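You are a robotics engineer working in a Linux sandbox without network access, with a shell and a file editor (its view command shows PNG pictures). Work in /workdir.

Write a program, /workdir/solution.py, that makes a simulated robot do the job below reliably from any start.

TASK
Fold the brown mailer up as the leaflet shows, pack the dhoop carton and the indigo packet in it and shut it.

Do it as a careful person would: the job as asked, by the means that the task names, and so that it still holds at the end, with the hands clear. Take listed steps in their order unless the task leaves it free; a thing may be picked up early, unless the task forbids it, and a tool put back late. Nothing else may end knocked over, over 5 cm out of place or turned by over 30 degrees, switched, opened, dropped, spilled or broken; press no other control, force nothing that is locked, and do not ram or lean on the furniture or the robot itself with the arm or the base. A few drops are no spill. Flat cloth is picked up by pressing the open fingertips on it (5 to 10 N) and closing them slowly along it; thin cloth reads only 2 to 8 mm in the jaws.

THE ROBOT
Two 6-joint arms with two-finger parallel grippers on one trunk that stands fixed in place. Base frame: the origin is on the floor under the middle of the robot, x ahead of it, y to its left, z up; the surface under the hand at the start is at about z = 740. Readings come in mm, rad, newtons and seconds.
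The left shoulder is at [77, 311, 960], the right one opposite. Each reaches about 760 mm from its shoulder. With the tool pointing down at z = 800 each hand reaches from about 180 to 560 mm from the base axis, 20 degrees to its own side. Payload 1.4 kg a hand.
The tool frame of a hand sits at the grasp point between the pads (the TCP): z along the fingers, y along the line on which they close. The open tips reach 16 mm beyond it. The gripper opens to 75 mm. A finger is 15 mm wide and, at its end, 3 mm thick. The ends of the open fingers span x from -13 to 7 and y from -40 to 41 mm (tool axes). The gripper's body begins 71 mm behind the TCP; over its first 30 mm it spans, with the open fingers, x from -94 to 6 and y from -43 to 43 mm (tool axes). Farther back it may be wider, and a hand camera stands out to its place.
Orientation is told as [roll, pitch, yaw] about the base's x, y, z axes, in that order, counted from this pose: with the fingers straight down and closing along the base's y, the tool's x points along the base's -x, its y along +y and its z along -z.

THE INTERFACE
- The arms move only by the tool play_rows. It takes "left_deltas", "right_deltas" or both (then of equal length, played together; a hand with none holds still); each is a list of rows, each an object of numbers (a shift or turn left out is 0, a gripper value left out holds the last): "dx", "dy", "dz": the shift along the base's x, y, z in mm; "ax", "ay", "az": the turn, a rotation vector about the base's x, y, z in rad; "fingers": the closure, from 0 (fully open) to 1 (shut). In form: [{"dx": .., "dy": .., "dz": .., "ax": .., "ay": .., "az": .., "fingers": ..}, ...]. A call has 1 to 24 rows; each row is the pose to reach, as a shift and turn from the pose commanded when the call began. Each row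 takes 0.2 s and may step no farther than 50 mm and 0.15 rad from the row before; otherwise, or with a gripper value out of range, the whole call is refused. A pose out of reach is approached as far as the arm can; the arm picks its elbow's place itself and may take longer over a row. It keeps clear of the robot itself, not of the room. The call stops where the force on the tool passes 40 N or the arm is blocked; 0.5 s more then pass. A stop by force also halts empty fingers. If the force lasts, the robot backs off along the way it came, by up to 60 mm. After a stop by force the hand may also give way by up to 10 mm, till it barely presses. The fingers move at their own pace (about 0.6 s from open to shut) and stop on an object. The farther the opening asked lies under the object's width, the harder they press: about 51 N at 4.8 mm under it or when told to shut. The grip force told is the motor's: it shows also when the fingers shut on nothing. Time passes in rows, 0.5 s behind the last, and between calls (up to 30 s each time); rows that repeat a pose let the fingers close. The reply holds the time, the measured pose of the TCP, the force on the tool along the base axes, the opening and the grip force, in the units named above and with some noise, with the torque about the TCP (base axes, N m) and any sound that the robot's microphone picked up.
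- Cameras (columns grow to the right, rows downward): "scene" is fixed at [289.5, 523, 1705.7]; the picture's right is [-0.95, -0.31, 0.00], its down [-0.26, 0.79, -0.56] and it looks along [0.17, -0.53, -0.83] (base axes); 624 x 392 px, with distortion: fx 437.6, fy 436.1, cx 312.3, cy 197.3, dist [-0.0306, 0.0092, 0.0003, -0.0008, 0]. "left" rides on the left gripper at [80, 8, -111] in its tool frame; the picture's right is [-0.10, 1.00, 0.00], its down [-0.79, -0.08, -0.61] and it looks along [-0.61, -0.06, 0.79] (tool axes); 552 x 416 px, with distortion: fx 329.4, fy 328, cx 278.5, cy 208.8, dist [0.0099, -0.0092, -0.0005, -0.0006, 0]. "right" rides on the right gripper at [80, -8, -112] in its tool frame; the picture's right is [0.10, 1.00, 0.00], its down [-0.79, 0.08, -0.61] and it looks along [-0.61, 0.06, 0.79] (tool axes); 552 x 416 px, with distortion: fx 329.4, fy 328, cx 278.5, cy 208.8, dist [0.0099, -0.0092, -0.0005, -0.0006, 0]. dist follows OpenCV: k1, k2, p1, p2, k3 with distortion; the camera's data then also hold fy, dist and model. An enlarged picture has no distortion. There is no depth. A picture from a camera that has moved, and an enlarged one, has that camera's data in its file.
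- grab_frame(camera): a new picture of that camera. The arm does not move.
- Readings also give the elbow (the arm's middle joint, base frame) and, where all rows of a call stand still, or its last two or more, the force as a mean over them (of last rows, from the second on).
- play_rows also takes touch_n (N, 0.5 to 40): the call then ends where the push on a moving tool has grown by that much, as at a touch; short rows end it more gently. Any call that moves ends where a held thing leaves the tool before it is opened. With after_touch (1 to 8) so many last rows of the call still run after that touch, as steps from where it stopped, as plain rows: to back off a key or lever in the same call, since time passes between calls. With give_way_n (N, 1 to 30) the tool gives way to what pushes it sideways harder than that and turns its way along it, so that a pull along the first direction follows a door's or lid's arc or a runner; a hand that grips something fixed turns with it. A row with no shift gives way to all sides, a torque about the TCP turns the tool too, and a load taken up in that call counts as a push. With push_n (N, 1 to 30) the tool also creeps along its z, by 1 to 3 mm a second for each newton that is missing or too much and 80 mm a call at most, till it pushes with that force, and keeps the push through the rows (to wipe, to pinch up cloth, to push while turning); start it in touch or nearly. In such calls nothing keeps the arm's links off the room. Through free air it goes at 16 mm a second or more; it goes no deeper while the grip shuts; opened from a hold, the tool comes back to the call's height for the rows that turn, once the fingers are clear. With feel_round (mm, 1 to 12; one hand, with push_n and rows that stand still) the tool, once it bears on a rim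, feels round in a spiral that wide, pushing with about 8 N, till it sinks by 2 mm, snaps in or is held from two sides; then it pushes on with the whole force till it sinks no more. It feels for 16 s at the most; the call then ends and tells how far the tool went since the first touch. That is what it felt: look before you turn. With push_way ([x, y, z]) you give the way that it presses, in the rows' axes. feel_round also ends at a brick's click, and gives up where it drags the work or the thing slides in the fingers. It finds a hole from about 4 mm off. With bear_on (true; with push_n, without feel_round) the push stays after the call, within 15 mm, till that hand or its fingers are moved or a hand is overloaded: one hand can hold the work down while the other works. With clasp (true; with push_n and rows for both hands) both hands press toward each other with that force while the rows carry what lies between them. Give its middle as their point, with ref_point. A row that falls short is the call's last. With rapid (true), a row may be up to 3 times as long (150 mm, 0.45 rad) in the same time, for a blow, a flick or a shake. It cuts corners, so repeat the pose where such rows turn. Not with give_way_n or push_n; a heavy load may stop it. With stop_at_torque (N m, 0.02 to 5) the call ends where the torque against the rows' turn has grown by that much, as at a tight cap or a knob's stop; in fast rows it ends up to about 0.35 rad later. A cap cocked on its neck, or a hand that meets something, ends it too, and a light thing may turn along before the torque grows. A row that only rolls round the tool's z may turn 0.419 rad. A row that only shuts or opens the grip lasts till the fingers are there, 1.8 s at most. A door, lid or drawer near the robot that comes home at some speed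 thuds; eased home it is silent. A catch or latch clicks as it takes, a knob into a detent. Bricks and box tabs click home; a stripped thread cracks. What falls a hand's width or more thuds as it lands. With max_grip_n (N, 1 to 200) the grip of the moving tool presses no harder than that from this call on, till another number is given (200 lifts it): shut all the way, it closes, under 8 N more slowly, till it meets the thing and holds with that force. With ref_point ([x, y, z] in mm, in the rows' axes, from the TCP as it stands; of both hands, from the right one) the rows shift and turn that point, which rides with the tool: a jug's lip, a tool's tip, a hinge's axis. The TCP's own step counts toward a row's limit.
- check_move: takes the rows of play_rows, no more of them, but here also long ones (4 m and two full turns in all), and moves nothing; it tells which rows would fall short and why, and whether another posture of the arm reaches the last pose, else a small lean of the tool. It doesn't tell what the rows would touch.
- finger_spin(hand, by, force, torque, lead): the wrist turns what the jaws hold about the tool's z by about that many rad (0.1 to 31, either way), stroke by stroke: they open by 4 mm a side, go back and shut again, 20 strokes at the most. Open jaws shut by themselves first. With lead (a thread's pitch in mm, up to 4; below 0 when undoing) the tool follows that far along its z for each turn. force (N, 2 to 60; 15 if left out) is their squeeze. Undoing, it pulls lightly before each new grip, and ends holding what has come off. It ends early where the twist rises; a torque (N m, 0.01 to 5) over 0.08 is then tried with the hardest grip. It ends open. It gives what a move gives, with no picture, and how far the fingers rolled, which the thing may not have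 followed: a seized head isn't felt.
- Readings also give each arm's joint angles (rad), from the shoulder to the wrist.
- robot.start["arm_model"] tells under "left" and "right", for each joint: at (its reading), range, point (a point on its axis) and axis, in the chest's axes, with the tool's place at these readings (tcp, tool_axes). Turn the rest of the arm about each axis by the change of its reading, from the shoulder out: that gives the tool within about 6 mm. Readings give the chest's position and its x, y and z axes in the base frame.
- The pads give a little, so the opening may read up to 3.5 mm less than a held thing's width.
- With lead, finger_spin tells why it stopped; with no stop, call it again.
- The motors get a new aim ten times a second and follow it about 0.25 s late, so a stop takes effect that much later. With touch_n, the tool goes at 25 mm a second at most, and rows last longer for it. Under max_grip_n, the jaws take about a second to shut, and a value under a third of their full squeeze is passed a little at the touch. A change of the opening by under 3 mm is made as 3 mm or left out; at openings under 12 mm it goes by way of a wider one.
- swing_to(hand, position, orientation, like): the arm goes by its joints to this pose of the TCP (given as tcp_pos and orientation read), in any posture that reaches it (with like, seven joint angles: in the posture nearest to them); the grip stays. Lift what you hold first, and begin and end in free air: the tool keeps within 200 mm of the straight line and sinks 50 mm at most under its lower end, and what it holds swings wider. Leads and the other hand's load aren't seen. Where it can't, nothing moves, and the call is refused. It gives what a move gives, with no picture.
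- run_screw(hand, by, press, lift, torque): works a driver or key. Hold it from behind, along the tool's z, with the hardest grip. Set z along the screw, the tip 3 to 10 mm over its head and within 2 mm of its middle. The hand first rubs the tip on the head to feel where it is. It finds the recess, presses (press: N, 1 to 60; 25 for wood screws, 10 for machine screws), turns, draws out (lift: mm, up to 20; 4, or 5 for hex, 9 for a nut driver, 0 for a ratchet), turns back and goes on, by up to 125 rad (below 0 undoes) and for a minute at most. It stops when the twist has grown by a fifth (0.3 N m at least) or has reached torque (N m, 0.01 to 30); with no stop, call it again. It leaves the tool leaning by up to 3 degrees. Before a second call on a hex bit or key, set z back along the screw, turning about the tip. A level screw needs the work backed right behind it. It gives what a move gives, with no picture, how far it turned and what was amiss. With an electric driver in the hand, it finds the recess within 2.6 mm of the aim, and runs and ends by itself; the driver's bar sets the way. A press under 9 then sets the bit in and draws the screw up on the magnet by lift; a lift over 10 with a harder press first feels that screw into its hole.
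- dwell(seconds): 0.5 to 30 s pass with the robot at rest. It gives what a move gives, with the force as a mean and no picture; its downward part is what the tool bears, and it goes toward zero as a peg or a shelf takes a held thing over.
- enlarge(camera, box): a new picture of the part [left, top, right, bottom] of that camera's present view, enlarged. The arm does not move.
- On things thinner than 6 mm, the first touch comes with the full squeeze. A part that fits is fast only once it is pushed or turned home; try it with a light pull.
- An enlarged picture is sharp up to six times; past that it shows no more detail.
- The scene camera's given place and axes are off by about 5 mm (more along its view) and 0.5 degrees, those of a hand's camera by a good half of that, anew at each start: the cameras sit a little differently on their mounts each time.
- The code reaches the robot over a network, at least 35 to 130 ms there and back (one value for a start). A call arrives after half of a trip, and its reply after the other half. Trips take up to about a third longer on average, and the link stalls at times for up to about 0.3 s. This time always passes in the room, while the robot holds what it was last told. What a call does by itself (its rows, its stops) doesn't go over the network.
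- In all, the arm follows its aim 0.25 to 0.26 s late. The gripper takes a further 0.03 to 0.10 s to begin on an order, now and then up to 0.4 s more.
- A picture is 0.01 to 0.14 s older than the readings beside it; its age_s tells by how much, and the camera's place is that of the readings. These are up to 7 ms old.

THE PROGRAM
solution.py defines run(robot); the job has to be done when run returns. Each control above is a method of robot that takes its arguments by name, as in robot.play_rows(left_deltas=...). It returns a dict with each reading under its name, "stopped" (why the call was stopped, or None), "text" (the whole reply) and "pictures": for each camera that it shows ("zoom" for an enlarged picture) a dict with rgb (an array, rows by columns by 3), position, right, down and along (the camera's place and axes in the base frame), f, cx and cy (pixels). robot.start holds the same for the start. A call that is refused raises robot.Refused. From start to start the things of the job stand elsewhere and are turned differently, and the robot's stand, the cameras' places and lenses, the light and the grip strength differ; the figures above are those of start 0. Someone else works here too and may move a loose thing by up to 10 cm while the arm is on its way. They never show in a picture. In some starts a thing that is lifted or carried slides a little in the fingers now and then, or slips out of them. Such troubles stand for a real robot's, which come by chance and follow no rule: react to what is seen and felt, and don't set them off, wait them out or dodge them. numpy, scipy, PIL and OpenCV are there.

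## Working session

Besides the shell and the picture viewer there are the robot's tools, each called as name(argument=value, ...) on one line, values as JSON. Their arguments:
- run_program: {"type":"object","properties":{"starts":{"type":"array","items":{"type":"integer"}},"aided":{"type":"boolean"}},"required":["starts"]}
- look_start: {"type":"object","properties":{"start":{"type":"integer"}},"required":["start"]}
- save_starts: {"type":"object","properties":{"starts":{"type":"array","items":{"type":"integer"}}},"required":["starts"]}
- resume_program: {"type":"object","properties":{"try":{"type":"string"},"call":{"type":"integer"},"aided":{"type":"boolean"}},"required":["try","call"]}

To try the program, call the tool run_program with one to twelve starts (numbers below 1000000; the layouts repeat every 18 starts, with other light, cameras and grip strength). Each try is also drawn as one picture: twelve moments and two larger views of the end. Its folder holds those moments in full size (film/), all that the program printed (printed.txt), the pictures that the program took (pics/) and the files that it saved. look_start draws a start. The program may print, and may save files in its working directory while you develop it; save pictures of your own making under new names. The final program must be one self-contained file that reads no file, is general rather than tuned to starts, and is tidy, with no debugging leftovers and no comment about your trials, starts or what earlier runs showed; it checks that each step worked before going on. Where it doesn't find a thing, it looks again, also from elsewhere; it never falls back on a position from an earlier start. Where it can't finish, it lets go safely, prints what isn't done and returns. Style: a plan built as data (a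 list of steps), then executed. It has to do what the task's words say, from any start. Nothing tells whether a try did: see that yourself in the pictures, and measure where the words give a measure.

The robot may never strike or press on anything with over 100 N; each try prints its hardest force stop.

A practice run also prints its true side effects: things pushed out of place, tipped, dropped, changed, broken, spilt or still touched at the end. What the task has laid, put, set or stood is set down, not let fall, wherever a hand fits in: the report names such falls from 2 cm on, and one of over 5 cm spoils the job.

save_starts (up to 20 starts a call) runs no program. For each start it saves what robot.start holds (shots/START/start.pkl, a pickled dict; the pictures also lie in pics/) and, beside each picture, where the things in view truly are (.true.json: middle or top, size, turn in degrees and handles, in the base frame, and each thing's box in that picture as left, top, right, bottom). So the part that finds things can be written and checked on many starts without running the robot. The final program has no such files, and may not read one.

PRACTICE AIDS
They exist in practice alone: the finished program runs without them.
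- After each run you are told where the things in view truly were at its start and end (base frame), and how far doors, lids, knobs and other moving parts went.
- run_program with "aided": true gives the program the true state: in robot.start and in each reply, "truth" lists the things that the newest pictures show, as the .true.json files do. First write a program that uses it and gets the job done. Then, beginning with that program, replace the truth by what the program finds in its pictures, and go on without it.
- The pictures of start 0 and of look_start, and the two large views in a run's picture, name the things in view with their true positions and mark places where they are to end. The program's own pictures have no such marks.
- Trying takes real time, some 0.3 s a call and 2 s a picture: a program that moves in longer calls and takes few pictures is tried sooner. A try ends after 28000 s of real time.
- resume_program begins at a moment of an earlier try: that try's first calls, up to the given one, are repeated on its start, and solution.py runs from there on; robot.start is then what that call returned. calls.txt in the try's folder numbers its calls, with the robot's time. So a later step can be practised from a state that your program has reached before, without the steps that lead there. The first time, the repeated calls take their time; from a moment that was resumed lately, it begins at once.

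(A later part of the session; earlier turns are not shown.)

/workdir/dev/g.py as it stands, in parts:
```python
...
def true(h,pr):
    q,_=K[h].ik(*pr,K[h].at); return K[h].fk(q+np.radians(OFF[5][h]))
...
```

```bash
cd /workdir; cat src/i_sides.py src/k_lid.py src/z_plan.py; cat b; cat lg; cat dev/wrap.py
```

```text
# ---------------------------------------------------------------------------------------------------
# Steps: the side walls
# ---------------------------------------------------------------------------------------------------

LOOSE = 13    # the opening that keeps a double wall together but leaves the ears in it free


def at_ears(box, side, height, opening=0, force=(0, 0, 0)):
    """The aim that has a side's two ears between the fingers."""
    ends = [box.point(f'{side}_{wall}_ear', u, 141.5 * SIDES[side]) for wall, u in (('front', -100), ('back', 100))]
    middle = apply(np.linalg.inv(box.ground), ends)[:, 0].mean()
    return over(box, (middle, 91.5 * SIDES[side], height), hand_turn(side, 0, 22), opening, force, (0, 0, TIP))


def draw_ears_down(job, side, goal, loosen=()):
    """Pinches a side's two ears lightly and draws them down to the floor, which stands the front and back walls
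    up to about `goal`. A hand in `loosen` keeps the ears only until they are pinched."""
    hands, box, floor = job.hands, job.box, 2 * HALF_CARD
    start = at_ears(box, side, floor + np.clip(1.4 * (goal - (box['front'] + box['back']) / 2), 2, 15), 26)
    hands.move({side: [start]}, step=20, rest=2)
    hands.insist(side, start)
    hands.set_jaws([side], 2.2, grip=6, rest=8)     # asked to shut all the way, they would squeeze thin card fully
    hands.check_grip([side])
    for hand in loosen:
        hands.set_jaws([hand], LOOSE, rest=3)
    end = at_ears(box, side, floor, force=(-3, 0, -7))     # the lid makes the back wall the heavier one
    hands.move({side: [end]}, step=5, rest=2)
    hands.insist(side, end, Y + Z)
    job.look(box.but(front=min(goal, 89), back=min(goal, 89)), front=3, back=3)
    if max(job.box['front'], job.box['back']) > goal + 3.5:
        end = at_ears(box, side, floor + 3.5, force=(-3, 0, -3))
        hands.move({side: [end]}, step=5, rest=2)
        hands.insist(side, end, Y + Z, within=1)
    hands.set_jaws([side], 0, grip=30, rest=3)
    job.note_hold(side)


def clamp_ears(job, side):
    """Holds the front and back walls nearly upright, but not so far in that they are in the inner wall's way."""
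    job.hands.travel({side: at_ears(job.box, side, 110, 26)})
    job.hands.move({side: [at_ears(job.box, side, 70, 26)]}, rest=0)
    draw_ears_down(job, side, 87)


def astride(box, side, u, height, ahead, opening, down=0):
    """The aim that has a side's double wall between the fingers."""
    return over(box, (u, EAR_V * SIDES[side], height), hand_turn(side, 0, ahead), opening, -down * Z, (0, 0, TIP))


def hold_wall(job, side):
    aim = astride(job.box, side, 10, 36, 30, AJAR)
    job.hands.travel({side: astride(job.box, side, 0, 110, 30, AJAR)})
    job.hands.move({side: [aim]}, step=25)
    job.hands.pinch([side], 6, 12, grip=30)
    job.note_hold(side)


def lift_off(job, side):
    """Lets go of what a hand holds from above."""
    job.holds.pop(side, None)
    job.hands.release(side, 24)
    here = job.hands.here(side)
    job.hands.move({side: [replace(here, point=here.point + rise * Z) for rise in (6, 100)]}, step=25)


def raise_outer_wall(job, side):
    """Pulls the outer wall up by the inner one, so that it keeps standing far enough to be pushed."""
    hands, sign = job.hands, SIDES[side]

    def by_flap(outer, inner, lift=0, inward=0, opening=0):
        """`inner` counts from the table; the forces act along the outer wall's normal and toward its crease."""
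        force = (0, -sign * (lift * sin(outer) + inward * cos(outer)), lift * cos(outer) - inward * sin(outer))
        aim = by_side_flap(job.box.but(side, outer=outer), side, inner - outer, opening)
        return replace(aim, force=job.box.ground[:3, :3] @ force)

    job.hold_flaps([side])
    hands.move({side: [by_flap(*each) for each in ((4, 65, 0, 2), (10, 78, 0, 4), (25, 88, 1, 4), (45, 95, 1, 3),
                                                   (68, 100, 1.5, 2), (90, 105, 1.7, 4))]}, step=15)
    hands.wait(5)
    hands.move({side: [by_flap(70, 92, 0.7), by_flap(46, 78)]}, rest=0)
    del job.holds[side]
    hands.set_jaws([side], 52)
    hands.move({side: [by_flap(46, 78, opening=52).backed(55)]})
    job.look_over(job.box.but(side, outer=39, inner=34))


def roll_inner_wall(job, side):
    """One finger stands the outer wall up, breaks the top crease over the ears and rolls the inner wall in.
    It ends with the double wall pinched."""
    hands, sign, box = job.hands, SIDES[side], job.box

    def finger_on_inner(outer, top, inner, reach, lean, opening, force=0, slant=0, gap=0):
        """The tip of the inner finger on the inner wall, `reach` from its crease, pushing `slant` off downward."""
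        point = box.but(side, outer=outer, top=top, inner=inner).point(f'{side}_inner', -8, sign * (INNER_V + reach), -gap)
        aim = over(box, Z, hand_turn(side, lean, 12), opening, force * vec(0, -sign * sin(slant), -cos(slant)),
                   (0, -sign * (opening / 2 + 1), TIP))
        return replace(aim, point=point)

    def play(path, step):
        hands.move({side: [finger_on_inner(*each) for each in path]}, step)

    hands.travel({side: over(box, (-8, 220 * sign, 140), hand_turn(side, 30, 12), 52, contact=(0, 0, TIP))})
    hands.move({side: [over(box, (-8, 220 * sign, 55), hand_turn(side, 35, 12), 52, contact=(0, 0, TIP)),
                       finger_on_inner(40, 0, 32, 12, 35, 52, gap=22), finger_on_inner(42, 0, 32, 10, 35, 52, gap=3)]},
               step=25, rest=0)
    play([(60, 0, 29, 10, 35, 52, 0.7, 90), (75, 0, 29, 10, 35, 52, 1, 80), (88, 0, 30, 10, 35, 52, 1.5, 70)], 12)
    for top, inner, force, slant in ((12, 60, 8, 35), (20, 60, 12, 30), (40, 55, 13, 25), (65, 50, 12, 18), (85, 45, 12, 12)):
        play([(90, top, inner, 10, 35, 52, force, slant)], 6)
    play([(90, 60, 40, 10, 35, 52, 3, 35), (90, 55, 35, 20, 35, 52, 2, 40), (90, 55, 40, 30, 35, 50, 2, 30)], 6)
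    for each in ((65, 55, 34, 28, 40), (80, 60, 38, 20, 32), (88, 70, 42, 12, 24), (90, 83, 44, 5, 17)):
        play([(90, *each, 2)], 6)
    hands.move({side: [astride(box, side, -8, 26, 12, 0)]}, step=6, rest=4, max_grip_n=200)
    hands.check_grip([side], 6, 12)
    job.look(box.but(side, outer=90, top=65, inner=115))
    job.note_hold(side)


def press_tabs_home(job, side):
    """With the double wall loosely between the fingers, the palm presses its tabs into their slots.
    Tabs that stand beside the slots are slid into them by shutting the jaws."""
    hands, box = job.hands, job.box

    def palm(height, down):
        return astride(box, side, 25, height, 45, None).pushing(-down * Z, apply(box.ground, (-33, EAR_V * SIDES[side], 68)))

    hands.set_jaws([side], LOOSE, rest=3)
    hands.move({side: [palm(30, 0)]}, step=8)
    hands.move({side: [palm(23, 3), palm(20, 8), palm(17, 14)]}, step=6, rest=2)
    if hands.clicks < 2:
        hands.set_jaws([side], 0, grip=30, rest=5)
        hands.set_jaws([side], LOOSE, rest=3)
    hands.move({side: [palm(14, 21)]}, step=6, rest=2)
    hands.move({side: [palm(24, 0), astride(box, side, 10, 36, 30, LOOSE)]}, step=15)


def fold_side(job, side):
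    hands, other = job.hands, OTHER[side]
    if other in job.latched:
        hold_wall(job, other)
    else:
        job.hold_flaps([side])
        job.look_over()
        clamp_ears(job, other)
    raise_outer_wall(job, side)
    hands.clicks = 0
    roll_inner_wall(job, side)
    for attempt in range(5):
        if attempt % 2 and other not in job.latched:
            hands.set_jaws([side], 0)
            hands.release(other, 26)
            job.box = job.box.but(front=84, back=84)
            draw_ears_down(job, other, 92, loosen=[side])
        press_tabs_home(job, side)
        if hands.clicks >= 2:
            break
    else:
        raise Trouble('the tabs did not click home')
    job.latched.add(side)
    for hand in (other, side):
        lift_off(job, hand)
    job.look_over(job.box.but(side, top=87, inner=93))


# ---------------------------------------------------------------------------------------------------
# Steps: the lid
# ---------------------------------------------------------------------------------------------------

def on_lid(box, side, s, v, off=0):
    """The point `s` from the lid's crease and `v` to a side, `off` the lid toward its inside."""
    return box.point('lid', LID_U + s, SIDES[side] * v, HALF_CARD + off)


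def along_lid(box, side, slant):
    """The tool's turn in the plane of the lid, pointing in from a side."""
    return box.axes('lid') @ pointing((-cos(slant), -sin(slant) * SIDES[side], 0), -X)


def by_lid_edge(box, side, opening=0, force=(0, 0, 0)):
    return Aim(on_lid(box, side, 68, 84), along_lid(box, side, 76), opening, force)


def by_folded_wing(box, side, opening=0, force=(0, 0, 0)):
    return Aim(on_lid(box, side, 46, 54, 1.5), along_lid(box, side, 74), opening, force, (0, 0, TIP))


def behind_wing(box, side, angle, opening, force=0, reach=35, gap=0):
    """The tip of the finger that is on the lid's inside, on the outside of a wing."""
    wing, turn = f'{side}_wing', along_lid(box, side, 74)
    box = box.but(**{wing: angle})
    return Aim(box.point(wing, LID_U + 46, SIDES[side] * (WING_V + reach), -1 - gap), turn, opening,
               force * box.axes(wing)[:, 2], (0, np.sign(turn[:, 1] @ box.axes('lid')[:, 2]) * (opening / 2 + 1), TIP))


def fold_wing(job, side, holder):
    """Sweeps a wing over and pinches it to the lid, while the other hand takes up the push."""
    hands, box = job.hands, job.box
    hands.travel({side: behind_wing(box, side, 0, 55, reach=80, gap=20)})
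    hands.move({side: [behind_wing(box, side, 0, 55, gap=15)]})
    for path in (((0, 55, 1), (20, 55, 3.5), (45, 55, 3.5)), ((70, 55, 3), (95, 55, 3), (120, 52, 3)),
                 ((140, 38, 2), (160, 24, 1))):
        sweep = [behind_wing(box, side, *each) for each in path]
        hands.move({side: sweep, OTHER[side]: [holder.pushing(holder.force - 0.6 * aim.force, aim.point) for aim in sweep]},
                   step=12)
    hands.move({side: [by_folded_wing(box, side)]}, rest=4)
    hands.check_grip([side], 3.2, 10)
    job.box = box.but(side, wing=172)


def fold_wings(job):
    hands, box = job.hands, job.box

    def standing(angle):
        return box.but(lid=angle - box['back'])

    def meeting(angle):
        return replace(by_lid_edge(standing(55), 'right', 60), turn=along_lid(standing(angle), 'right', 76))

    hands.travel({'right': meeting(76).backed(72)})
    hands.move({'right': [meeting(70)]})
    hands.move({'right': [by_lid_edge(standing(64), 'right')]}, rest=3)
    hands.check_grip(['right'])
    hands.move({'right': [by_lid_edge(standing(angle), 'right', force=-Z) for angle in (74, 84, 94)]})
    job.box = standing(94)
    fold_wing(job, 'left', by_lid_edge(job.box, 'right', force=-0.5 * Z))
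    hands.move({'right': [by_lid_edge(job.box, 'right', AJAR)]}, rest=2)
    hands.move({'right': [by_lid_edge(job.box, 'right', AJAR).backed(90)]})
    fold_wing(job, 'right', by_folded_wing(job.box, 'left', force=0 * Z))
    hands.wait(SETTING_TIME)
    hands.move({'right': [behind_wing(job.box, 'right', *each) for each in ((150, 40), (125, 55), (100, 60))]
                + [behind_wing(job.box, 'right', 100, 60, gap=gap) for gap in (20, 70)]}, step=15)
    job.box = job.box.but(right_wing=103)
    job.note_hold('left')


def shut_lid(job):
    """The left hand brings the lid down by its folded wing, as the right keeps the tuck flap bent in."""
    hands, box = job.hands, placed(job, 440, lid=30)

    def behind_flap(lid, flap, reach, force, ahead, gap=0):
        shape = box.but(lid=lid, flap=flap)
        return Aim(shape.point('flap', FLAP_U + reach, -25, HALF_CARD - 5 - gap), box.ground[:3, :3] @ hand_turn('right', 25, ahead),
                   0, force * shape.axes('flap')[:, 2], (0, 0, TIP))

    def on_top(lid, down=0, gap=0):
        return Aim(on_lid(box.but(lid=lid), 'right', 92, 25, -2 - gap), box.ground[:3, :3] @ hand_turn('right', 15, 30),
                   0, -down * Z, (0, 0, TIP))

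    def carrying(lid, opening=0):
        return by_folded_wing(box.but(lid=lid), 'left', opening, -2 * Z)

    hands.move({'left': [carrying(15), carrying(30)],
                'right': [over(box, (0, -200, 200), hand_turn('right', 40, 10), 0, contact=(0, 0, TIP)),
                          over(box, (-20, -130, 250), hand_turn('right', 25, 15), 0, contact=(0, 0, TIP))]}, step=25)
    hands.move({'right': [behind_flap(30, 0, 46, 0, 15, gap) for gap in (25, 6)]})
    for path in (((30, 15, 46, 4, 15), (30, 35, 46, 6.5, 20)), ((30, 60, 44, 6, 28), (30, 85, 42, 5.5, 36)),
                 ((30, 105, 40, 5, 42), (30, 120, 38, 5, 45)), ((40, 118, 36, 4, 50), (50, 118, 34, 4, 55)),
                 ((58, 116, 32, 4, 58), (66, 114, 30, 4, 60))):
        sweep = [behind_flap(*each) for each in path]
        hands.move({'right': sweep, 'left': [carrying(each[0]).pushing(-2 * Z - 0.8 * aim.force, aim.point)
                                             for each, aim in zip(path, sweep)]}, step=12)
    hands.move({'right': [behind_flap(66, 100, 28, 0, 60, 15), behind_flap(66, 100, -25, 0, 45, 20), on_top(66, gap=20),
                          on_top(66, 2)], 'left': [carrying(66)] * 4}, step=15)
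    del job.holds['left']
    leaving = by_folded_wing(box.but(lid=66), 'left', 15)
    hands.move({'left': [leaving]})
    hands.move({'left': [leaving.backed(70), over(box, (0, 220, 150), hand_turn('left', 50, 20), contact=(0, 0, TIP))]}, step=12)
    for lid, down in ((75, 3), (82, 4), (88, 5), (90, 10)):
        hands.move({'right': [on_top(lid, down)]}, step=6)
    hands.move({'right': [on_top(90, gap=5), on_top(90, gap=80)]}, step=20)
    job.box = box
    job.look_over(box.but(lid=90, flap=90, left_wing=100, right_wing=100))


# ---------------------------------------------------------------------------------------------------
# The plan
# ---------------------------------------------------------------------------------------------------

@dataclass
class Step:
    name: str
    act: Callable
    done: Callable


def folded(crease, least):
    return lambda job: job.box[crease] > least


def latched(side):
    return lambda job: side in job.latched


PLAN = [
    Step('find the blank', calibrate, lambda job: job.room is not None),
    Step('raise the side flaps', raise_side_flaps, side_flaps_raised),
    Step('bring the blank to the work place', bring_to_place, lambda job: lies_at(job.box, placed(job, 340), 18)),
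    Step('crease the back wall', crease_back_wall, folded('back', 20)),
    Step('fold up the front wall', fold_front_wall, folded('front', 72)),
    Step('fold up the back wall', fold_back_wall, folded('back', 72)),
    *(Step(f'fold in the {side} {wall} ear', partial(fold_ear, side=side, wall=wall), folded(f'{side}_{wall}_ear', 76))
      for side in SIDES for wall in ('back', 'front')),
    *(Step(f'fold the {side} side wall', partial(fold_side, side=side), latched(side)) for side in SIDES),
    Step('fold the wings', fold_wings, folded('right_wing', 90)),
    Step('shut the lid', shut_lid, folded('lid', 85)),
]


def carry_out(job, step):
    if not step.done(job):
        step.act(job)
    return step.done(job)


def run(robot):
    job = Job(robot)
    for index, step in enumerate(PLAN):
        if not carry_out(job, step):
            print('Not done:', '; '.join(each.name for each in PLAN[index:]))
            break
#!/usr/bin/env python3
"""./b [final] [runs/0xx:step words] [key=value ...]  builds solution.py"""
import sys,glob,pickle,os
os.chdir('/workdir'); src=''.join(open(f).read() for f in sorted(glob.glob('src/[a-z]_*.py'))).rstrip()+'\n'; opt={}; state=None
for a in sys.argv[1:]:
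    if '=' in a: k,v=a.split('=',1); opt[k]=int(v) if v.isdigit() else v
    elif ':' in a:
        d,n=a.split(':'); d=glob.glob(d+'*')[0]; state=[m for k,m in pickle.load(open(d+'/state.pkl','rb')).items() if n in k][0]; print('resume',d,state['calls'],state['name'])
if 'final' not in sys.argv: src+=f'OPT={opt!r}\nSTATE={state!r}\n'+open('dev/wrap.py').read()
open('solution.py','w').write(src)
#!/bin/bash
# ./lg [run number|-N last N] [grep -v pattern]
cd /workdir; if [[ $1 == -* ]]; then D=$(ls -d runs/* | tail $1); elif [[ -n $1 ]]; then D=$(ls -d runs/$1*); else D=$(ls -d runs/* | tail -1); fi
for d in $D; do echo "### $d"; grep -Ev "${2:-    mv}" $d/log.txt | cut -c1-${W:-230}; done
# ======================= development wrapper =======================
import sys as _sys, types as _types, pickle as _pickle, io as _io, os as _os, time as _time, traceback as _tb, base64 as _b64, zlib as _zlib
_m=_types.ModuleType('sol'); _m.__dict__.update(globals()); _sys.modules['sol']=_m
for _c in list(globals().values()):
    if isinstance(_c,type) and _c.__module__==Trouble.__module__ and _c is not Trouble: _c.__module__='sol'
_NAME={'front':'front wall','back':'back wall','lid':'lid','flap':'tuck flap'}; _SH={'front':'F','back':'B','lid':'L','flap':'T'}
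for _s in SIDES:
    for _k,_n,_h in(('front_ear','front ear','fe'),('back_ear','back ear','be'),('wing','lid wing','w'),('outer','outer wall','o'),('top','wall top','t'),('inner','inner wall','i')):
        _NAME[f'{_s}_{_k}']=f'{_s} {_n}'; _SH[f'{_s}_{_k}']=_s[0]+_h
def _log(*a):
    open('log.txt','a').write(' '.join(str(np.round(x,1).tolist()) if isinstance(x,(np.ndarray,float,np.floating)) else str(x) for x in a)+'\n')
def _where():
    f=[x for x in _tb.extract_stack() if x.filename==_tb.extract_stack()[-1].filename and not x.name.startswith(('_','<')) and x.name not in('g','play','move','travel','run','carry_out','look','look_over','set_jaws')]
    return '/'.join(x.name for x in f[-2:])
class _Proxy:
    def __init__(s,r): s.r=r; s.start=r.start; s.Refused=r.Refused; s.calls=0; s.fresh={}; s.shape=None; s.dry=type(r).__name__=='Fake'
    def __getattr__(s,k):
        f=getattr(s.r,k)
        def g(**kw):
            s.calls+=1; r=f(**kw)
            if k=='grab_frame':
                for t in r.get('truth',[]): s.fresh[t['name'].replace('brown mailer ','').strip('{}')]=t
            else:
                s.fresh={}
                extra=[l for l in r['text'].split('\n') if not l.startswith(('clock','left_','right_','chest','left joints','right joints','stops so far'))]
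                if extra and k!='dwell': _log('  >>',s.calls,_where(),' | '.join(extra)[:260])
            return r
        return g
def _true_shape(T,guess):
    H={n:T[k] for n,k in _NAME.items() if k in T}
    if not H: return None
    g=Shape(guess,**{n:t['now'] for n,t in H.items()}); free=PLACE+[n for n in CREASES if n not in H]; free.remove('pitch')
    def make(x): return g.but(pitch=x[0],**dict(zip(free,x[1:])))
    def err(x):
        s=make(x); e=[(x[1:][5:]-[g[n] for n in free[5:]])*.02,[x[3]*.1]]
        for n,t in H.items():
            p=PANELS[n]; ax=s.axes(n)@(p.outward[1],-p.outward[0],0); o=np.array(p.outline); u=(o[0,0]+o[-1,0])/2 if p.crease[0]==0 else p.crease[0]
            d=s.point(n,u,p.crease[1])-t['pivot']; a=np.array(t['axis']); a=a*np.sign(a@ax)
            if 'ear' in n or 'wing' in n: d=d-ax*(d@ax)
            e+=[d,(ax-a)*100]
        return np.concatenate(e)
    return make(least_squares(err,[g['pitch']+.01]+[g[n] for n in free]).x),set(H)
def _text(s,seen=None,ref=None):
    t='%.0f,%.0f,%.0f y%.1f p%.0f r%.0f '%tuple(s[n] for n in PLACE)
    return t+' '.join('%s=%.0f'%(_SH[n],s[n])+('(%+.0f)'%(ref[n]-s[n]) if ref and abs(ref[n]-s[n])>2.5 else '') for n in CREASES if (abs(s[n])>1.5 or ref and abs(ref[n])>2.5) and (seen is None or n in seen))
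def _truth(job,guess):
    r=job.hands.robot; t=_true_shape(r.fresh,Shape(r.shape or guess,**{n:guess[n] for n in PLACE}))
    if t: r.shape=t[0]
    return t
def _spy(job,tag=''):
    r=job.hands.robot
    if r.dry or not OPT.get('spy'): return
    r.grab_frame(camera='scene'); t=_truth(job,job.box)
    if t: _log('   spy',tag,_text(*t))
_views=[]; _view0=Eyes.view
def _view(s,side):
    v=_view0(s,side); _views.append((s.robot.calls,side,v.camera.copy(),[p.astype('f4') for p in s.hands.parts(side)[:-3]+s.hands.parts(OTHER[side])])); return v
_look0=Job.look
def _look(job,expected=None,*a,**k):
    r=job.hands.robot; expected=expected or job.box; _views.clear(); t0=_time.time(); fit=bad=None
    try: fit=_look0(job,expected,*a,**k)
    except Trouble as e: bad=e
    t=_truth(job,job.box); q='q%.2f n%d'%(fit.quality,fit.seen.sum()) if fit else 'FAILED'
    if t: d=np.linalg.inv(t[0].ground)@job.box.ground; _log(' look',r.calls,_where(),q,'err[%.1f %.1f %.1f]'%(d[0,3],d[1,3],job.box['yaw']-t[0]['yaw']),_text(*t,job.box))
    else: _log(' look',r.calls,_where(),q,'est',_text(job.box))
    _pickle.dump(dict(views=list(_views),expected=dict(expected),doubts=k,where=_where(),got=dict(job.box),truth=t and dict(t[0]),seen=t and t[1],things=r.fresh,holds=list(job.holds)),open('look%04d.pkl'%r.calls,'wb'))
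    if t and OPT.get('truth') and (bad or OPT['truth']>1 or np.hypot(*d[:2,3])>12): _log('  (truth used)'); job.box=Shape(job.box,**{n:t[0][n] for n in['x','y','yaw',*t[1]]}); return fit
    if bad: raise bad
    return fit
_play0=Hands.play
def _play(s,stations,*a,**k):
    _play0(s,stations,*a,**k)
    if OPT.get('spy',0)>1 and OPT.get('in','') in _where(): _spy(s.robot.job)
    if OPT.get('moves') and not s.robot.dry: _log('    mv',s.robot.calls,_where(),*[x for h in stations for x in(h[0],apply(np.linalg.inv(s.robot.job.box.ground)@s.tool(h),(0,0,TIP)).round().astype(int),'e',(s.read_pose(h)-s.commanded[h])[:3,3].round().astype(int),'F',np.round(s.readings[h+'_ft_force']).astype(int),'w%.1f g%.0f'%(s.opening(h),s.readings[h+'_grip_force']))])
_wait0=Hands.wait
def _wait(s,sec): _wait0(s,sec); _spy(s.robot.job,'wait')
Eyes.view,Job.look,Hands.play,Hands.wait=_view,_look,_play,_wait
_solve0=solve_calibration
def solve_calibration(*a):
    r=_solve0(*a); _log(' cal',len(r[3]),r[3],{h:np.degrees(o).round(1).tolist() for h,o in r[0].items()},_text(r[2])); return r
class _Pk(_pickle.Pickler):
    def persistent_id(s,o): return 'robot' if isinstance(o,_Proxy) else None
_marks={}; _carry0=carry_out; _Job0=Job; _run0=run
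class _Stop(BaseException): pass
def carry_out(job,step):
    r=job.hands.robot; r.job=job
    if STATE and not _marks and step.name!=STATE['name']: return True
    f=_io.BytesIO(); job.hands.readings={k:v for k,v in job.hands.readings.items() if k not in('pictures','truth','arm_model')}; _Pk(f).dump((job,r.shape))
    _marks[step.name]=dict(name=step.name,calls=r.calls,job=f.getvalue()); _pickle.dump(_marks,open('state.pkl','wb'))
    if OPT.get('stop') and OPT['stop'] in step.name: raise _Stop
    _log('==',step.name,'call',r.calls,'t=%.0f'%job.hands.readings['clock'],'real %.0f'%(_time.time()-_T0))
    if r.dry: r.r.step=step.name; r.r.job=job
    return _carry0(job,step)
def Job(robot):
    if not STATE: return _Job0(robot)
    u=_pickle.Unpickler(_io.BytesIO(STATE['job'])); u.persistent_load=lambda p:robot; job,robot.shape=u.load(); robot.calls=STATE['calls']
    job.__dict__={**getattr(_Job0,'DEFAULTS',{}),**job.__dict__}
    if robot.dry: robot.r.place(job)
    return job
def run(robot):
    global _T0; _T0=_time.time()
    try: _run0(_Proxy(robot))
    except _Stop: _log('stopped')
    except Exception as e: _log('CRASH',_tb.format_exc()[-700:]); print('CRASH',repr(e))
    _log('end real %.0f'%(_time.time()-_T0))
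```

```bash
cd /workdir; cat dev/dry2.py dev/dryitems.py dev/core.py dev/ed.py; ls /tmp/*.py; ls runs/057_start5 | head -50; ls shots/5 shots/5/pics
```

```text
"""dry run of solution.py (dev build) with a perfect robot: python3 dev/dry2.py 5 7 ..."""
import sys,os,json,pickle,numpy as np
sys.path.insert(0,'/workdir/dev'); import geo
np.set_printoptions(suppress=True,linewidth=200,precision=0)
def one(n,verbose):
    st=pickle.load(open(f'/workdir/shots/{n}/start.pkl','rb')); T={}
    for c in('scene','left','right'):
        for t in json.load(open(f'/workdir/shots/{n}/pics/000_{c}.true.json'))['things']: T[t['name']]=t
    g={'__name__':'solx'}; exec(compile(open('/workdir/solution.py').read(),'solution.py','exec'),g); G=type('G',(),{k:staticmethod(v) if callable(v) and not isinstance(v,type) else v for k,v in g.items() if not k.startswith('__')})
    m=T['brown mailer']; blank=G.Shape.flat(x=m['centre'][0],y=m['centre'][1],yaw=m['yaw']+90); out={}; low=[]; ext=[-1e9]
    class Fake:
        Refused=ValueError; dry=True
        def __init__(s):
            s.start=st; s.r=dict(st,text='',stopped=None); s.A={h:G.Arm(h,st) for h in G.SIDES}; s.K={h:geo.Kin(st['arm_model'][h],geo.A(0,0,960.2)) for h in s.A}
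            s.q={h:a.home for h,a in s.A.items()}; s.c={h:a.tool for h,a in s.A.items()}; s.step=''; s.job=None; s.w={h:75 for h in s.A}; s.free=False; s.n=0
        def place(s,job):
            s.r=dict(job.hands.readings,text=''); s.c=dict(job.hands.commanded); s.q={h:job.hands.joints(h) for h in s.A}; s.w={h:job.hands.opening(h) for h in s.A}
        def note(s,k,v,info=''):
            if 'hits' in k and '-h' not in sys.argv: return
            key=(s.step,g['_where']().split('/')[-1] if verbose else '',k)
            if key not in out or v<out[key][0]: out[key]=(v,info,s.n)
        def play_rows(s,**k):
            s.n+=1; H=[h for h in s.A if h+'_deltas' in k]; base=dict(s.c); s.r=dict(s.r,text='heard: click, click' if 'side wall' in s.step else ''); job=s.job
            for i in range(len(k[H[0]+'_deltas'])):
                for h in H:
                    d=k[h+'_deltas'][i]; a=s.A[h]; P=G.nudged(base[h],np.array([d[x] for x in('dx','dy','dz','ax','ay','az')])); df=G.difference(P,s.c[h]); s.c[h]=P
                    assert np.linalg.norm(df[:3])<50 and np.linalg.norm(df[3:])<.15
                    s.q[h],e=a.inverse(P,s.q[h]); s.r[h+'_tcp_pos']=P[:3,3]; s.r[h+'_orientation']=geo.to_rpy(P[:3,:3]); s.r[h+'_joint angles']=np.insert(s.q[h],2,0)
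                    if 'fingers' in d: s.w[h]=s.r[h+'_width']=75*(1-d['fingers'])
                    if e>1: s.note('IK '+h[0],-e)
                    mm=np.degrees(np.minimum(s.q[h]-a.low,a.high-s.q[h]))
                    if mm.min()<3: s.note('lim %sj%d'%(h[0],mm.argmin()+1),mm.min())
                    C=G.apply(a.forward(s.q[h]+a.offsets),geo.cl(s.w[h])[0]); far=job.room[1] if job.room else blank.outline()[:,0].max()
                    if (v:=(far+15+.68*(C[:,2]-740)-C[:,0])[C[:,2]<1010].min(initial=99))<10: s.note('leaflet '+h[0],v)
                    if job.room: low.append((s.step,C[C[:,2]<768]))
                    if s.free and '-h' in sys.argv:
                        if (v:=C[:,2].min()-740)<28: s.note('low '+h[0],v)
                        box=job.box if job.room else blank
                        for nm,p in G.PANELS.items():
                            e_,z=geo.pdist(G.apply(np.linalg.inv(box.frame(nm)),C),p.outline)
                            if (v:=np.hypot(e_,z).min()-1.5)<9: s.note(f'{h[0]} hits {nm}',v)
                (a,ra,ga),(c,rc,gc)=[geo.spheres(s.K[h],s.q[h]) for h in s.K]; D=np.linalg.norm(a[:,None]-c[None],axis=2)-ra[:,None]-rc[None]
                if D.min()<15: i,j=np.unravel_index(D.argmin(),D.shape); s.note('arms',D.min(),f'{ga[i]}/{gc[j]}')
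                for h,a,r in(('l',a,ra),('r',c,rc)):
                    d=np.stack([a[:,0]-164,np.maximum(a[:,2]-862,781-a[:,2])],1); v=(np.linalg.norm(np.maximum(d,0),axis=1)+np.minimum(d.max(1),0)-r).min()
                    if v<8: s.note('shelf '+h,v)
            return s.r
        def dwell(s,**k): s.n+=1; return s.r
    f=Fake(); tr=G.Hands.travel
    def travel(s,*a,**k): f.free=True; tr(s,*a,**k); f.free=False
    def look(job,expected=None,*a,**k): job.box=expected or job.box
    G.Hands.travel=travel; G._Job0.look=look; G.Hands.check_grip=lambda *a,**k:None
    g['sight_blank']=lambda job,side,b:G.Sighting(side,0,0,blank,0); g['solve_calibration']=lambda arms,mounts,S:({h:np.zeros(6) for h in arms},mounts,blank,np.zeros(len(S)))
    if os.path.exists('/workdir/dev/dryitems.py'): exec(open('/workdir/dev/dryitems.py').read(),dict(locals(),np=np))
    d=f'/tmp/dry{n}'; os.makedirs(d,exist_ok=True); os.chdir(d); open('log.txt','w'); g['run'](f)
    L=open('log.txt').read(); txt=f'--- {n}: {f.n} calls '+(L[L.index('CRASH'):] if 'CRASH' in L else ''); last=None
    for (step,wh,k),(v,info,c) in out.items():
        txt+=('' if step==last else '\n  '+step+':')+f' [{wh+" "*bool(wh)}{k} {v:.0f}{" "*bool(info)}{info}]'; last=step
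    pickle.dump((low,f.job.room,f.job.lane),open('low.pkl','wb'))
    return txt
if __name__=='__main__':
    from multiprocessing import Pool
    N=[int(a) for a in sys.argv[1:] if a.isdigit()] or range(18)
    for t in Pool(2).starmap(one,[(n,'-v' in sys.argv) for n in N],1): print(t)
_pr=f.play_rows
def _p(**k):
    r=_pr(**k); j=f.job
    if j.room:
        P=np.array([j.box.point(n,*(np.array(a)+(np.array(b)-a)*t)) for n,p in G.PANELS.items() for a,b in zip(p.outline,p.outline[1:]+p.outline[:1]) for t in(0,.25,.5,.75)]); low.append(('B '+f.step,P[P[:,2]<764]))
    return r
f.play_rows=_p
import glob,sys,os,pickle,json,time
for _f in sorted(glob.glob('/workdir/src/[a-z]_*.py')): exec(compile(open(_f).read(),_f,'exec'))
np.set_printoptions(suppress=True,linewidth=200,precision=2)
def overlay(view,shape,gain=1.2):
    im=np.clip(view.rgb[...,::-1]*gain,0,255).astype('u1').copy(); im[view.hidden>0]=im[view.hidden>0]*.6+(60,0,0)
    e=Edges(view,shape,4); w,s=e.match(shape,.8)
    for p,ok in zip(e.pixels,(s>0)&(abs(w)<2)): cv2.circle(im,tuple((p*16).round().astype(int)),16,(0,255,0) if ok else (0,0,255),-1,cv2.LINE_AA,4)
    return im
def sheet(ims,cols=3,scale=1,path='/tmp/a.png'):
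    ims=list(ims)+[ims[0]*0]*(-len(ims)%cols); W=np.vstack([np.hstack(ims[i:i+cols]) for i in range(0,len(ims),cols)])
    cv2.imwrite(path,cv2.resize(W,None,fx=scale,fy=scale,interpolation=cv2.INTER_AREA))
def sub(p,a,b):
    s=open(p).read(); assert a in s,(p,a); open(p,'w').write(s.replace(a,b))
def between(p,a,b,new):
    s=open(p).read(); i=s.index(a); j=s.index(b,i+1) if b else len(s); open(p,'w').write(s[:i]+new+s[j:])
/tmp/e.py
/tmp/s.py
/tmp/t.py
/tmp/t1.py
/tmp/t2.py
/tmp/t3.py
/tmp/t4.py
/tmp/t5.py
/tmp/t6.py
/tmp/t7.py
/tmp/top.py
calls.txt
film.png
log.txt
look0164.pkl
look0172.pkl
look0181.pkl
look0198.pkl
look0202.pkl
look0209.pkl
look0256.pkl
look0271.pkl
look0287.pkl
look0310.pkl
printed.txt
solution.py
state.pkl
shots/5:
pics
start.pkl

shots/5/pics:
000_left.json
000_left.png
000_left.true.json
000_right.json
000_right.png
000_right.true.json
000_scene.json
000_scene.png
000_scene.true.json
```

View /workdir/runs/057_start5/film.png

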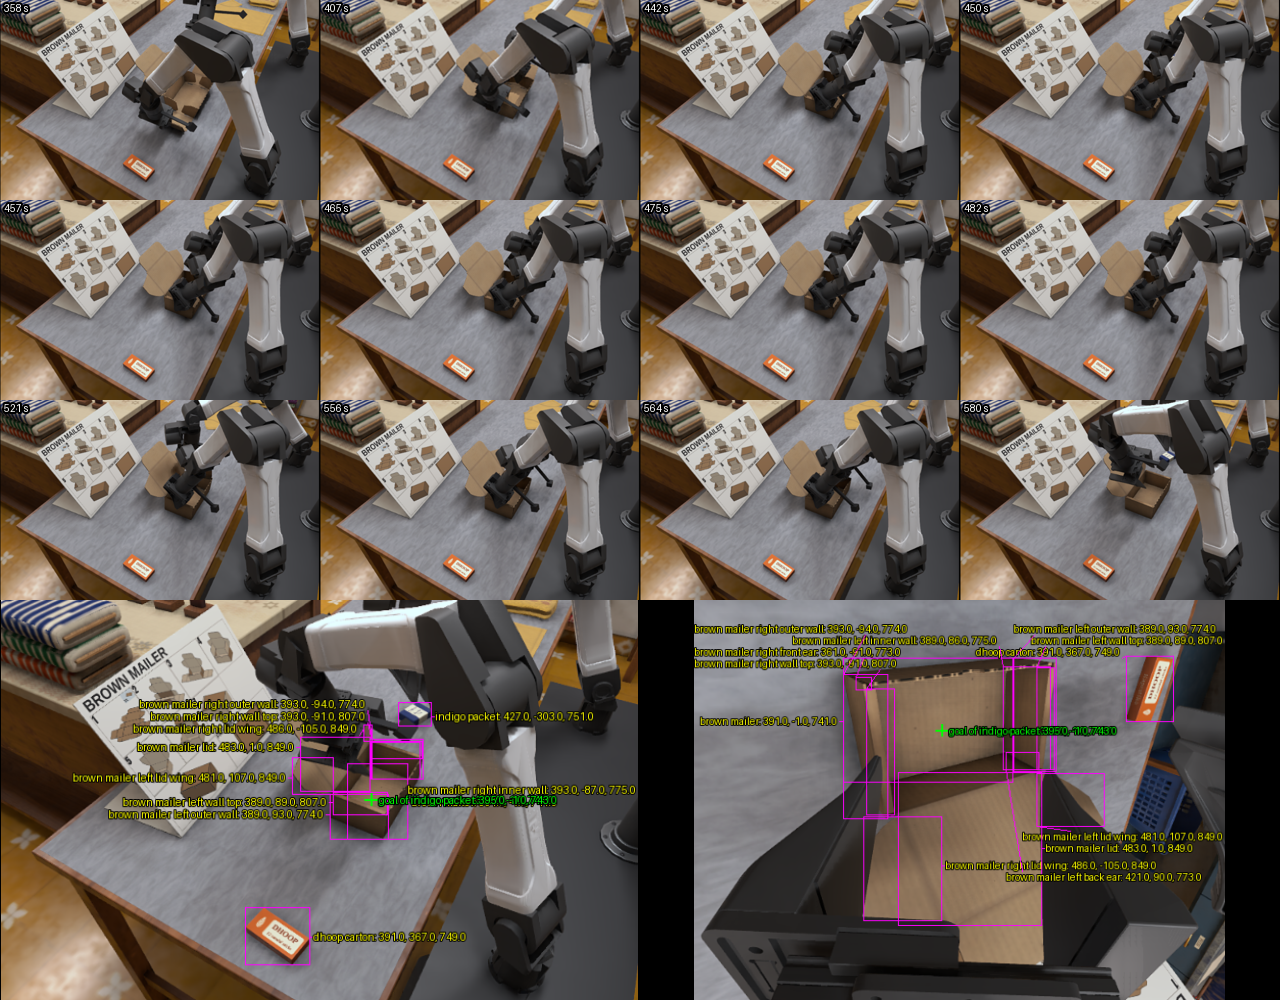

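```bash
cd /workdir; cat /tmp/t6.py; cat /tmp/t7.py; python3 - <<'E'
import json
for n in range(18):
    T={}
    for c in('scene','left','right'):
        for t in json.load(open(f'/workdir/shots/{n}/pics/000_{c}.true.json'))['things']: T[t['name']]=t
    def f(k):
        t=[v for kk,v in T.items() if k in kk]
        if not t: return None
        t=t[0]; return [round(x) for x in t.get('centre',t.get('top'))[:2]]+[round(t['yaw'])]
    m=T['brown mailer']
    print(n,[round(x) for x in m['centre'][:2]],round(m['yaw']+90),'D',f('dhoop'),'I',f('indigo'),'L',f('leaflet'),'T',f('shirt'))
print([k for k in T])
print([v for k,v in T.items() if 'dhoop' in k or 'indigo' in k])
E
```

```text
exec(open('/workdir/dev/core.py').read())
for n in range(18):
    st=pickle.load(open(f'shots/{n}/start.pkl','rb')); T={}
    for c in('scene','left','right'):
        for t in json.load(open(f'/workdir/shots/{n}/pics/000_{c}.true.json'))['things']: T[t['name']]=t
    s='%2d'%n
    for side,item in (('left',DHOOP),('right',INDIGO)):
        t=T[item.name]; arm=Arm(side,st); la=t['yaw']+(90 if t['size'][1]>t['size'][0] else 0); P=lying(*t['centre'][:2],la); c=P[:3,3]
        r=[]
        for off in (0,10):
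          for tilt in (0,15,30,-15):
            best=[]
            for flip in(0,180):
              for o in {off,-off}:
                a=Aim(apply(P,(0,0,6)),P[:3,:3]@about(Z,flip)@about(X,o)@about(Y,-tilt)@DOWN,contact=(0,0,TIP)); best.append(min(arm.room(a),arm.room(replace(a,point=a.point+60*Z))))
            r.append(max(best))
        s+=' | r%3.0f '%np.linalg.norm(c[:2]-(77,311*SIDES[side]))+' '.join('%4.0f'%x for x in r)
    print(s)
exec(open('/workdir/dev/core.py').read())
ims=[]
for s in range(18):
    st=pickle.load(open(f'shots/{s}/start.pkl','rb'))
    class R_: start=st
    H=Hands(R_)
    for side,item in (('left',DHOOP),('right',INDIGO)):
        pic=st['pictures'][side]; tool=H.arms[side].tool
        v=View(pic,camera_pose(pic),[apply(tool,p) for p in hand_parts(75)])
        T={t['name']:t for t in json.load(open(f'shots/{s}/pics/000_{side}.true.json'))['things']}; t=T.get(item.name)
        if not t or 'box' not in t and 'box_px' not in t: 
            if t and s<1: print(t)
        if not t: continue
        c=v.project(np.array([t['centre']]))[0][0]
        if not(50<c[0]<500 and 50<c[1]<330): continue
        x,y=(c-50).astype(int); rgb=v.rgb[y:y+100,x:x+100]; h,sa,va=np.moveaxis(cv2.cvtColor(rgb,cv2.COLOR_RGB2HSV),2,0)
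        m=(h>item.hues[0])&(h<item.hues[1])&(sa>item.saturation)
        m2=(h>item.hues[0]-10)&(h<item.hues[1])&(sa>item.saturation-.1)&(v.hidden[y:y+100,x:x+100]==0)
        if m2.sum()>50: print(s,side,np.percentile(h[m2],[5,50,95]),np.percentile(sa[m2],[5,25,50,95]),np.percentile(va[m2],[5,50,95]))
        a=rgb[...,::-1].clip(0,255).astype('u1'); b=a.copy(); b[m]=(0,255,0); b[v.hidden[y:y+100,x:x+100]>0]//=3; ims.append(np.hstack([a,b]))
sheet(ims,5,1.5)Traceback (most recent call last):
  File "<stdin>", line 11, in <module>
  File "<stdin>", line 9, in f
KeyError: 'yaw'
```

```bash
cd /workdir; python3 - <<'E'
import json
for n in range(18):
    T={}
    for c in('scene','left','right'):
        for t in json.load(open(f'/workdir/shots/{n}/pics/000_{c}.true.json'))['things']: T[t['name']]=t
    def f(k):
        t=[v for kk,v in T.items() if k in kk]
        if not t: return None
        t=t[0]; return [round(x) for x in t.get('centre',t.get('top'))[:2]]+[round(t.get('yaw',999))]
    m=T['brown mailer']
    print(n,[round(x) for x in m['centre'][:2]],round(m['yaw']+90),'D',f('dhoop'),'I',f('indigo'),'L',f('leaflet'),'T',f('shirt'))
print([k for k in T if 'mailer' not in k])
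print([v for k,v in T.items() if 'dhoop' in k or 'indigo' in k])
E
cat /tmp/t5.py
```

```text
0 [413, -31] -20 D [397, 266, -153] I [637, -256, -96] L None T [494, -860, 999]
1 [332, 98] -13 D [603, 239, 90] I [561, -287, -27] L None T [444, -760, 999]
2 [345, 46] 7 D [416, 356, -131] I [522, -187, -137] L None T None
3 [452, 93] 24 D [499, 363, -39] I [536, -344, -102] L None T None
4 [353, 71] -19 D [475, 373, -53] I [353, -294, -130] L None T None
5 [393, 37] 6 D [391, 367, 173] I [427, -303, -109] L None T None
6 [378, -69] -27 D [303, 172, 167] I [615, -457, -168] L None T None
7 [373, -28] -2 D [501, 294, 176] I [449, -332, 78] L None T None
8 [393, 162] 24 D [454, 437, -128] I [619, -247, -129] L None T [494, -710, 999]
9 [350, 30] -19 D [233, 365, 153] I [222, -254, 40] L None T None
10 [333, -95] -30 D [526, 168, -130] I [453, -432, 76] L None T [444, -910, 999]
11 [275, -99] 15 D [391, 204, -109] I [533, -332, 0] L None T None
12 [395, 157] 31 D [453, 440, -148] I [617, -163, -72] L None T [444, -760, 999]
13 [398, 63] 11 D [610, 297, -57] I [539, -246, -125] L None T None
14 [315, 0] 21 D [534, 259, -6] I [491, -297, -77] L None T [444, -810, 999]
15 [327, 25] 25 D [307, 367, 95] I [535, -221, -108] L None T [445, -760, 999]
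16 [361, -9] 31 D [348, 294, -9] I [407, -253, -74] L None T None
17 [380, 66] -31 D [471, 373, -153] I [461, -221, 45] L None T [494, -760, 999]
['dhoop carton', 'indigo packet', 'yellow t-shirt']
[{'name': 'dhoop carton', 'centre': [471.0, 373.0, 749.0], 'size': [95.0, 45.0, 18.0], 'yaw': -153.0, 'tilt': 0, 'foot_top_z': [740.0, 758.0]}, {'name': 'indigo packet', 'centre': [461.0, -221.0, 751.0], 'size': [70.0, 50.0, 22.0], 'yaw': 45.0, 'tilt': 0, 'foot_top_z': [740.0, 762.0], 'box': [406, 209, 454, 256]}]
import pickle,json,numpy as np,cv2
ims=[]
for n in range(18):
    low,room,lane=pickle.load(open(f'/tmp/dry{n}/low.pkl','rb')); T={}
    for c in('scene','left','right'):
        for t in json.load(open(f'/workdir/shots/{n}/pics/000_{c}.true.json'))['things']: T[t['name']]=t
    m=T['brown mailer']; s='%2d box %3.0f,%4.0f %3.0f lane %3.0f'%(n,*m['centre'][:2],m['yaw']+90,lane)
    im=np.full((220,340,3),255,'u1'); px=lambda P:np.c_[170-P[:,1]/3.2,220-(P[:,0]-100)/3.2].astype(int)
    for st,P in low:
        for p in px(P): cv2.circle(im,tuple(map(int,p)),1,((80,140,200) if st[0]=='B' else (0,160,0)),-1)
    for nm,sz in(('dhoop carton',(95,45)),('indigo packet',(70,50))):
        if nm not in T: s+=' | ?'; continue
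        t=T[nm]; a=np.radians(t['yaw']); R=np.array([[np.cos(a),-np.sin(a)],[np.sin(a),np.cos(a)]]); c=np.array(t['centre'][:2]); sz=np.array(t['size'][:2]); best={}
        for st,P in low:
            if len(P): d=np.linalg.norm(np.maximum(np.abs((P[:,:2]-c)@R)-sz/2,0),axis=1).min(); best[st]=min(d,best.get(st,999))
        k=min(best,key=best.get); sh=np.array([77,311*np.sign(c[1])]); la=t['yaw']+(90 if sz[1]>sz[0] else 0)
        s+=' | %3.0f,%4.0f r%3.0f off%3.0f d%3.0f %-14s'%(*c,np.linalg.norm(c-sh),(la-np.degrees(np.arctan2(*(c-sh)[::-1]))+90)%180-90,best[k],k.replace('the ','')[:14] if best[k]<25 else '')
        cv2.fillPoly(im,[px(np.array([(1,1),(1,-1),(-1,-1),(-1,1)])*sz/2@R.T+c)],(0,0,255) if nm[0]=='d' else (255,0,0))
    cv2.putText(im,str(n),(4,16),0,.6,(0,0,0),2); cv2.rectangle(im,(0,0),(339,219),(0,0,0)); ims.append(im); print(s)
cv2.imwrite('/tmp/a.png',np.vstack([np.hstack(ims[i:i+5]+[ims[0]*0]*(5-len(ims[i:i+5]))) for i in range(0,18,5)]))
```

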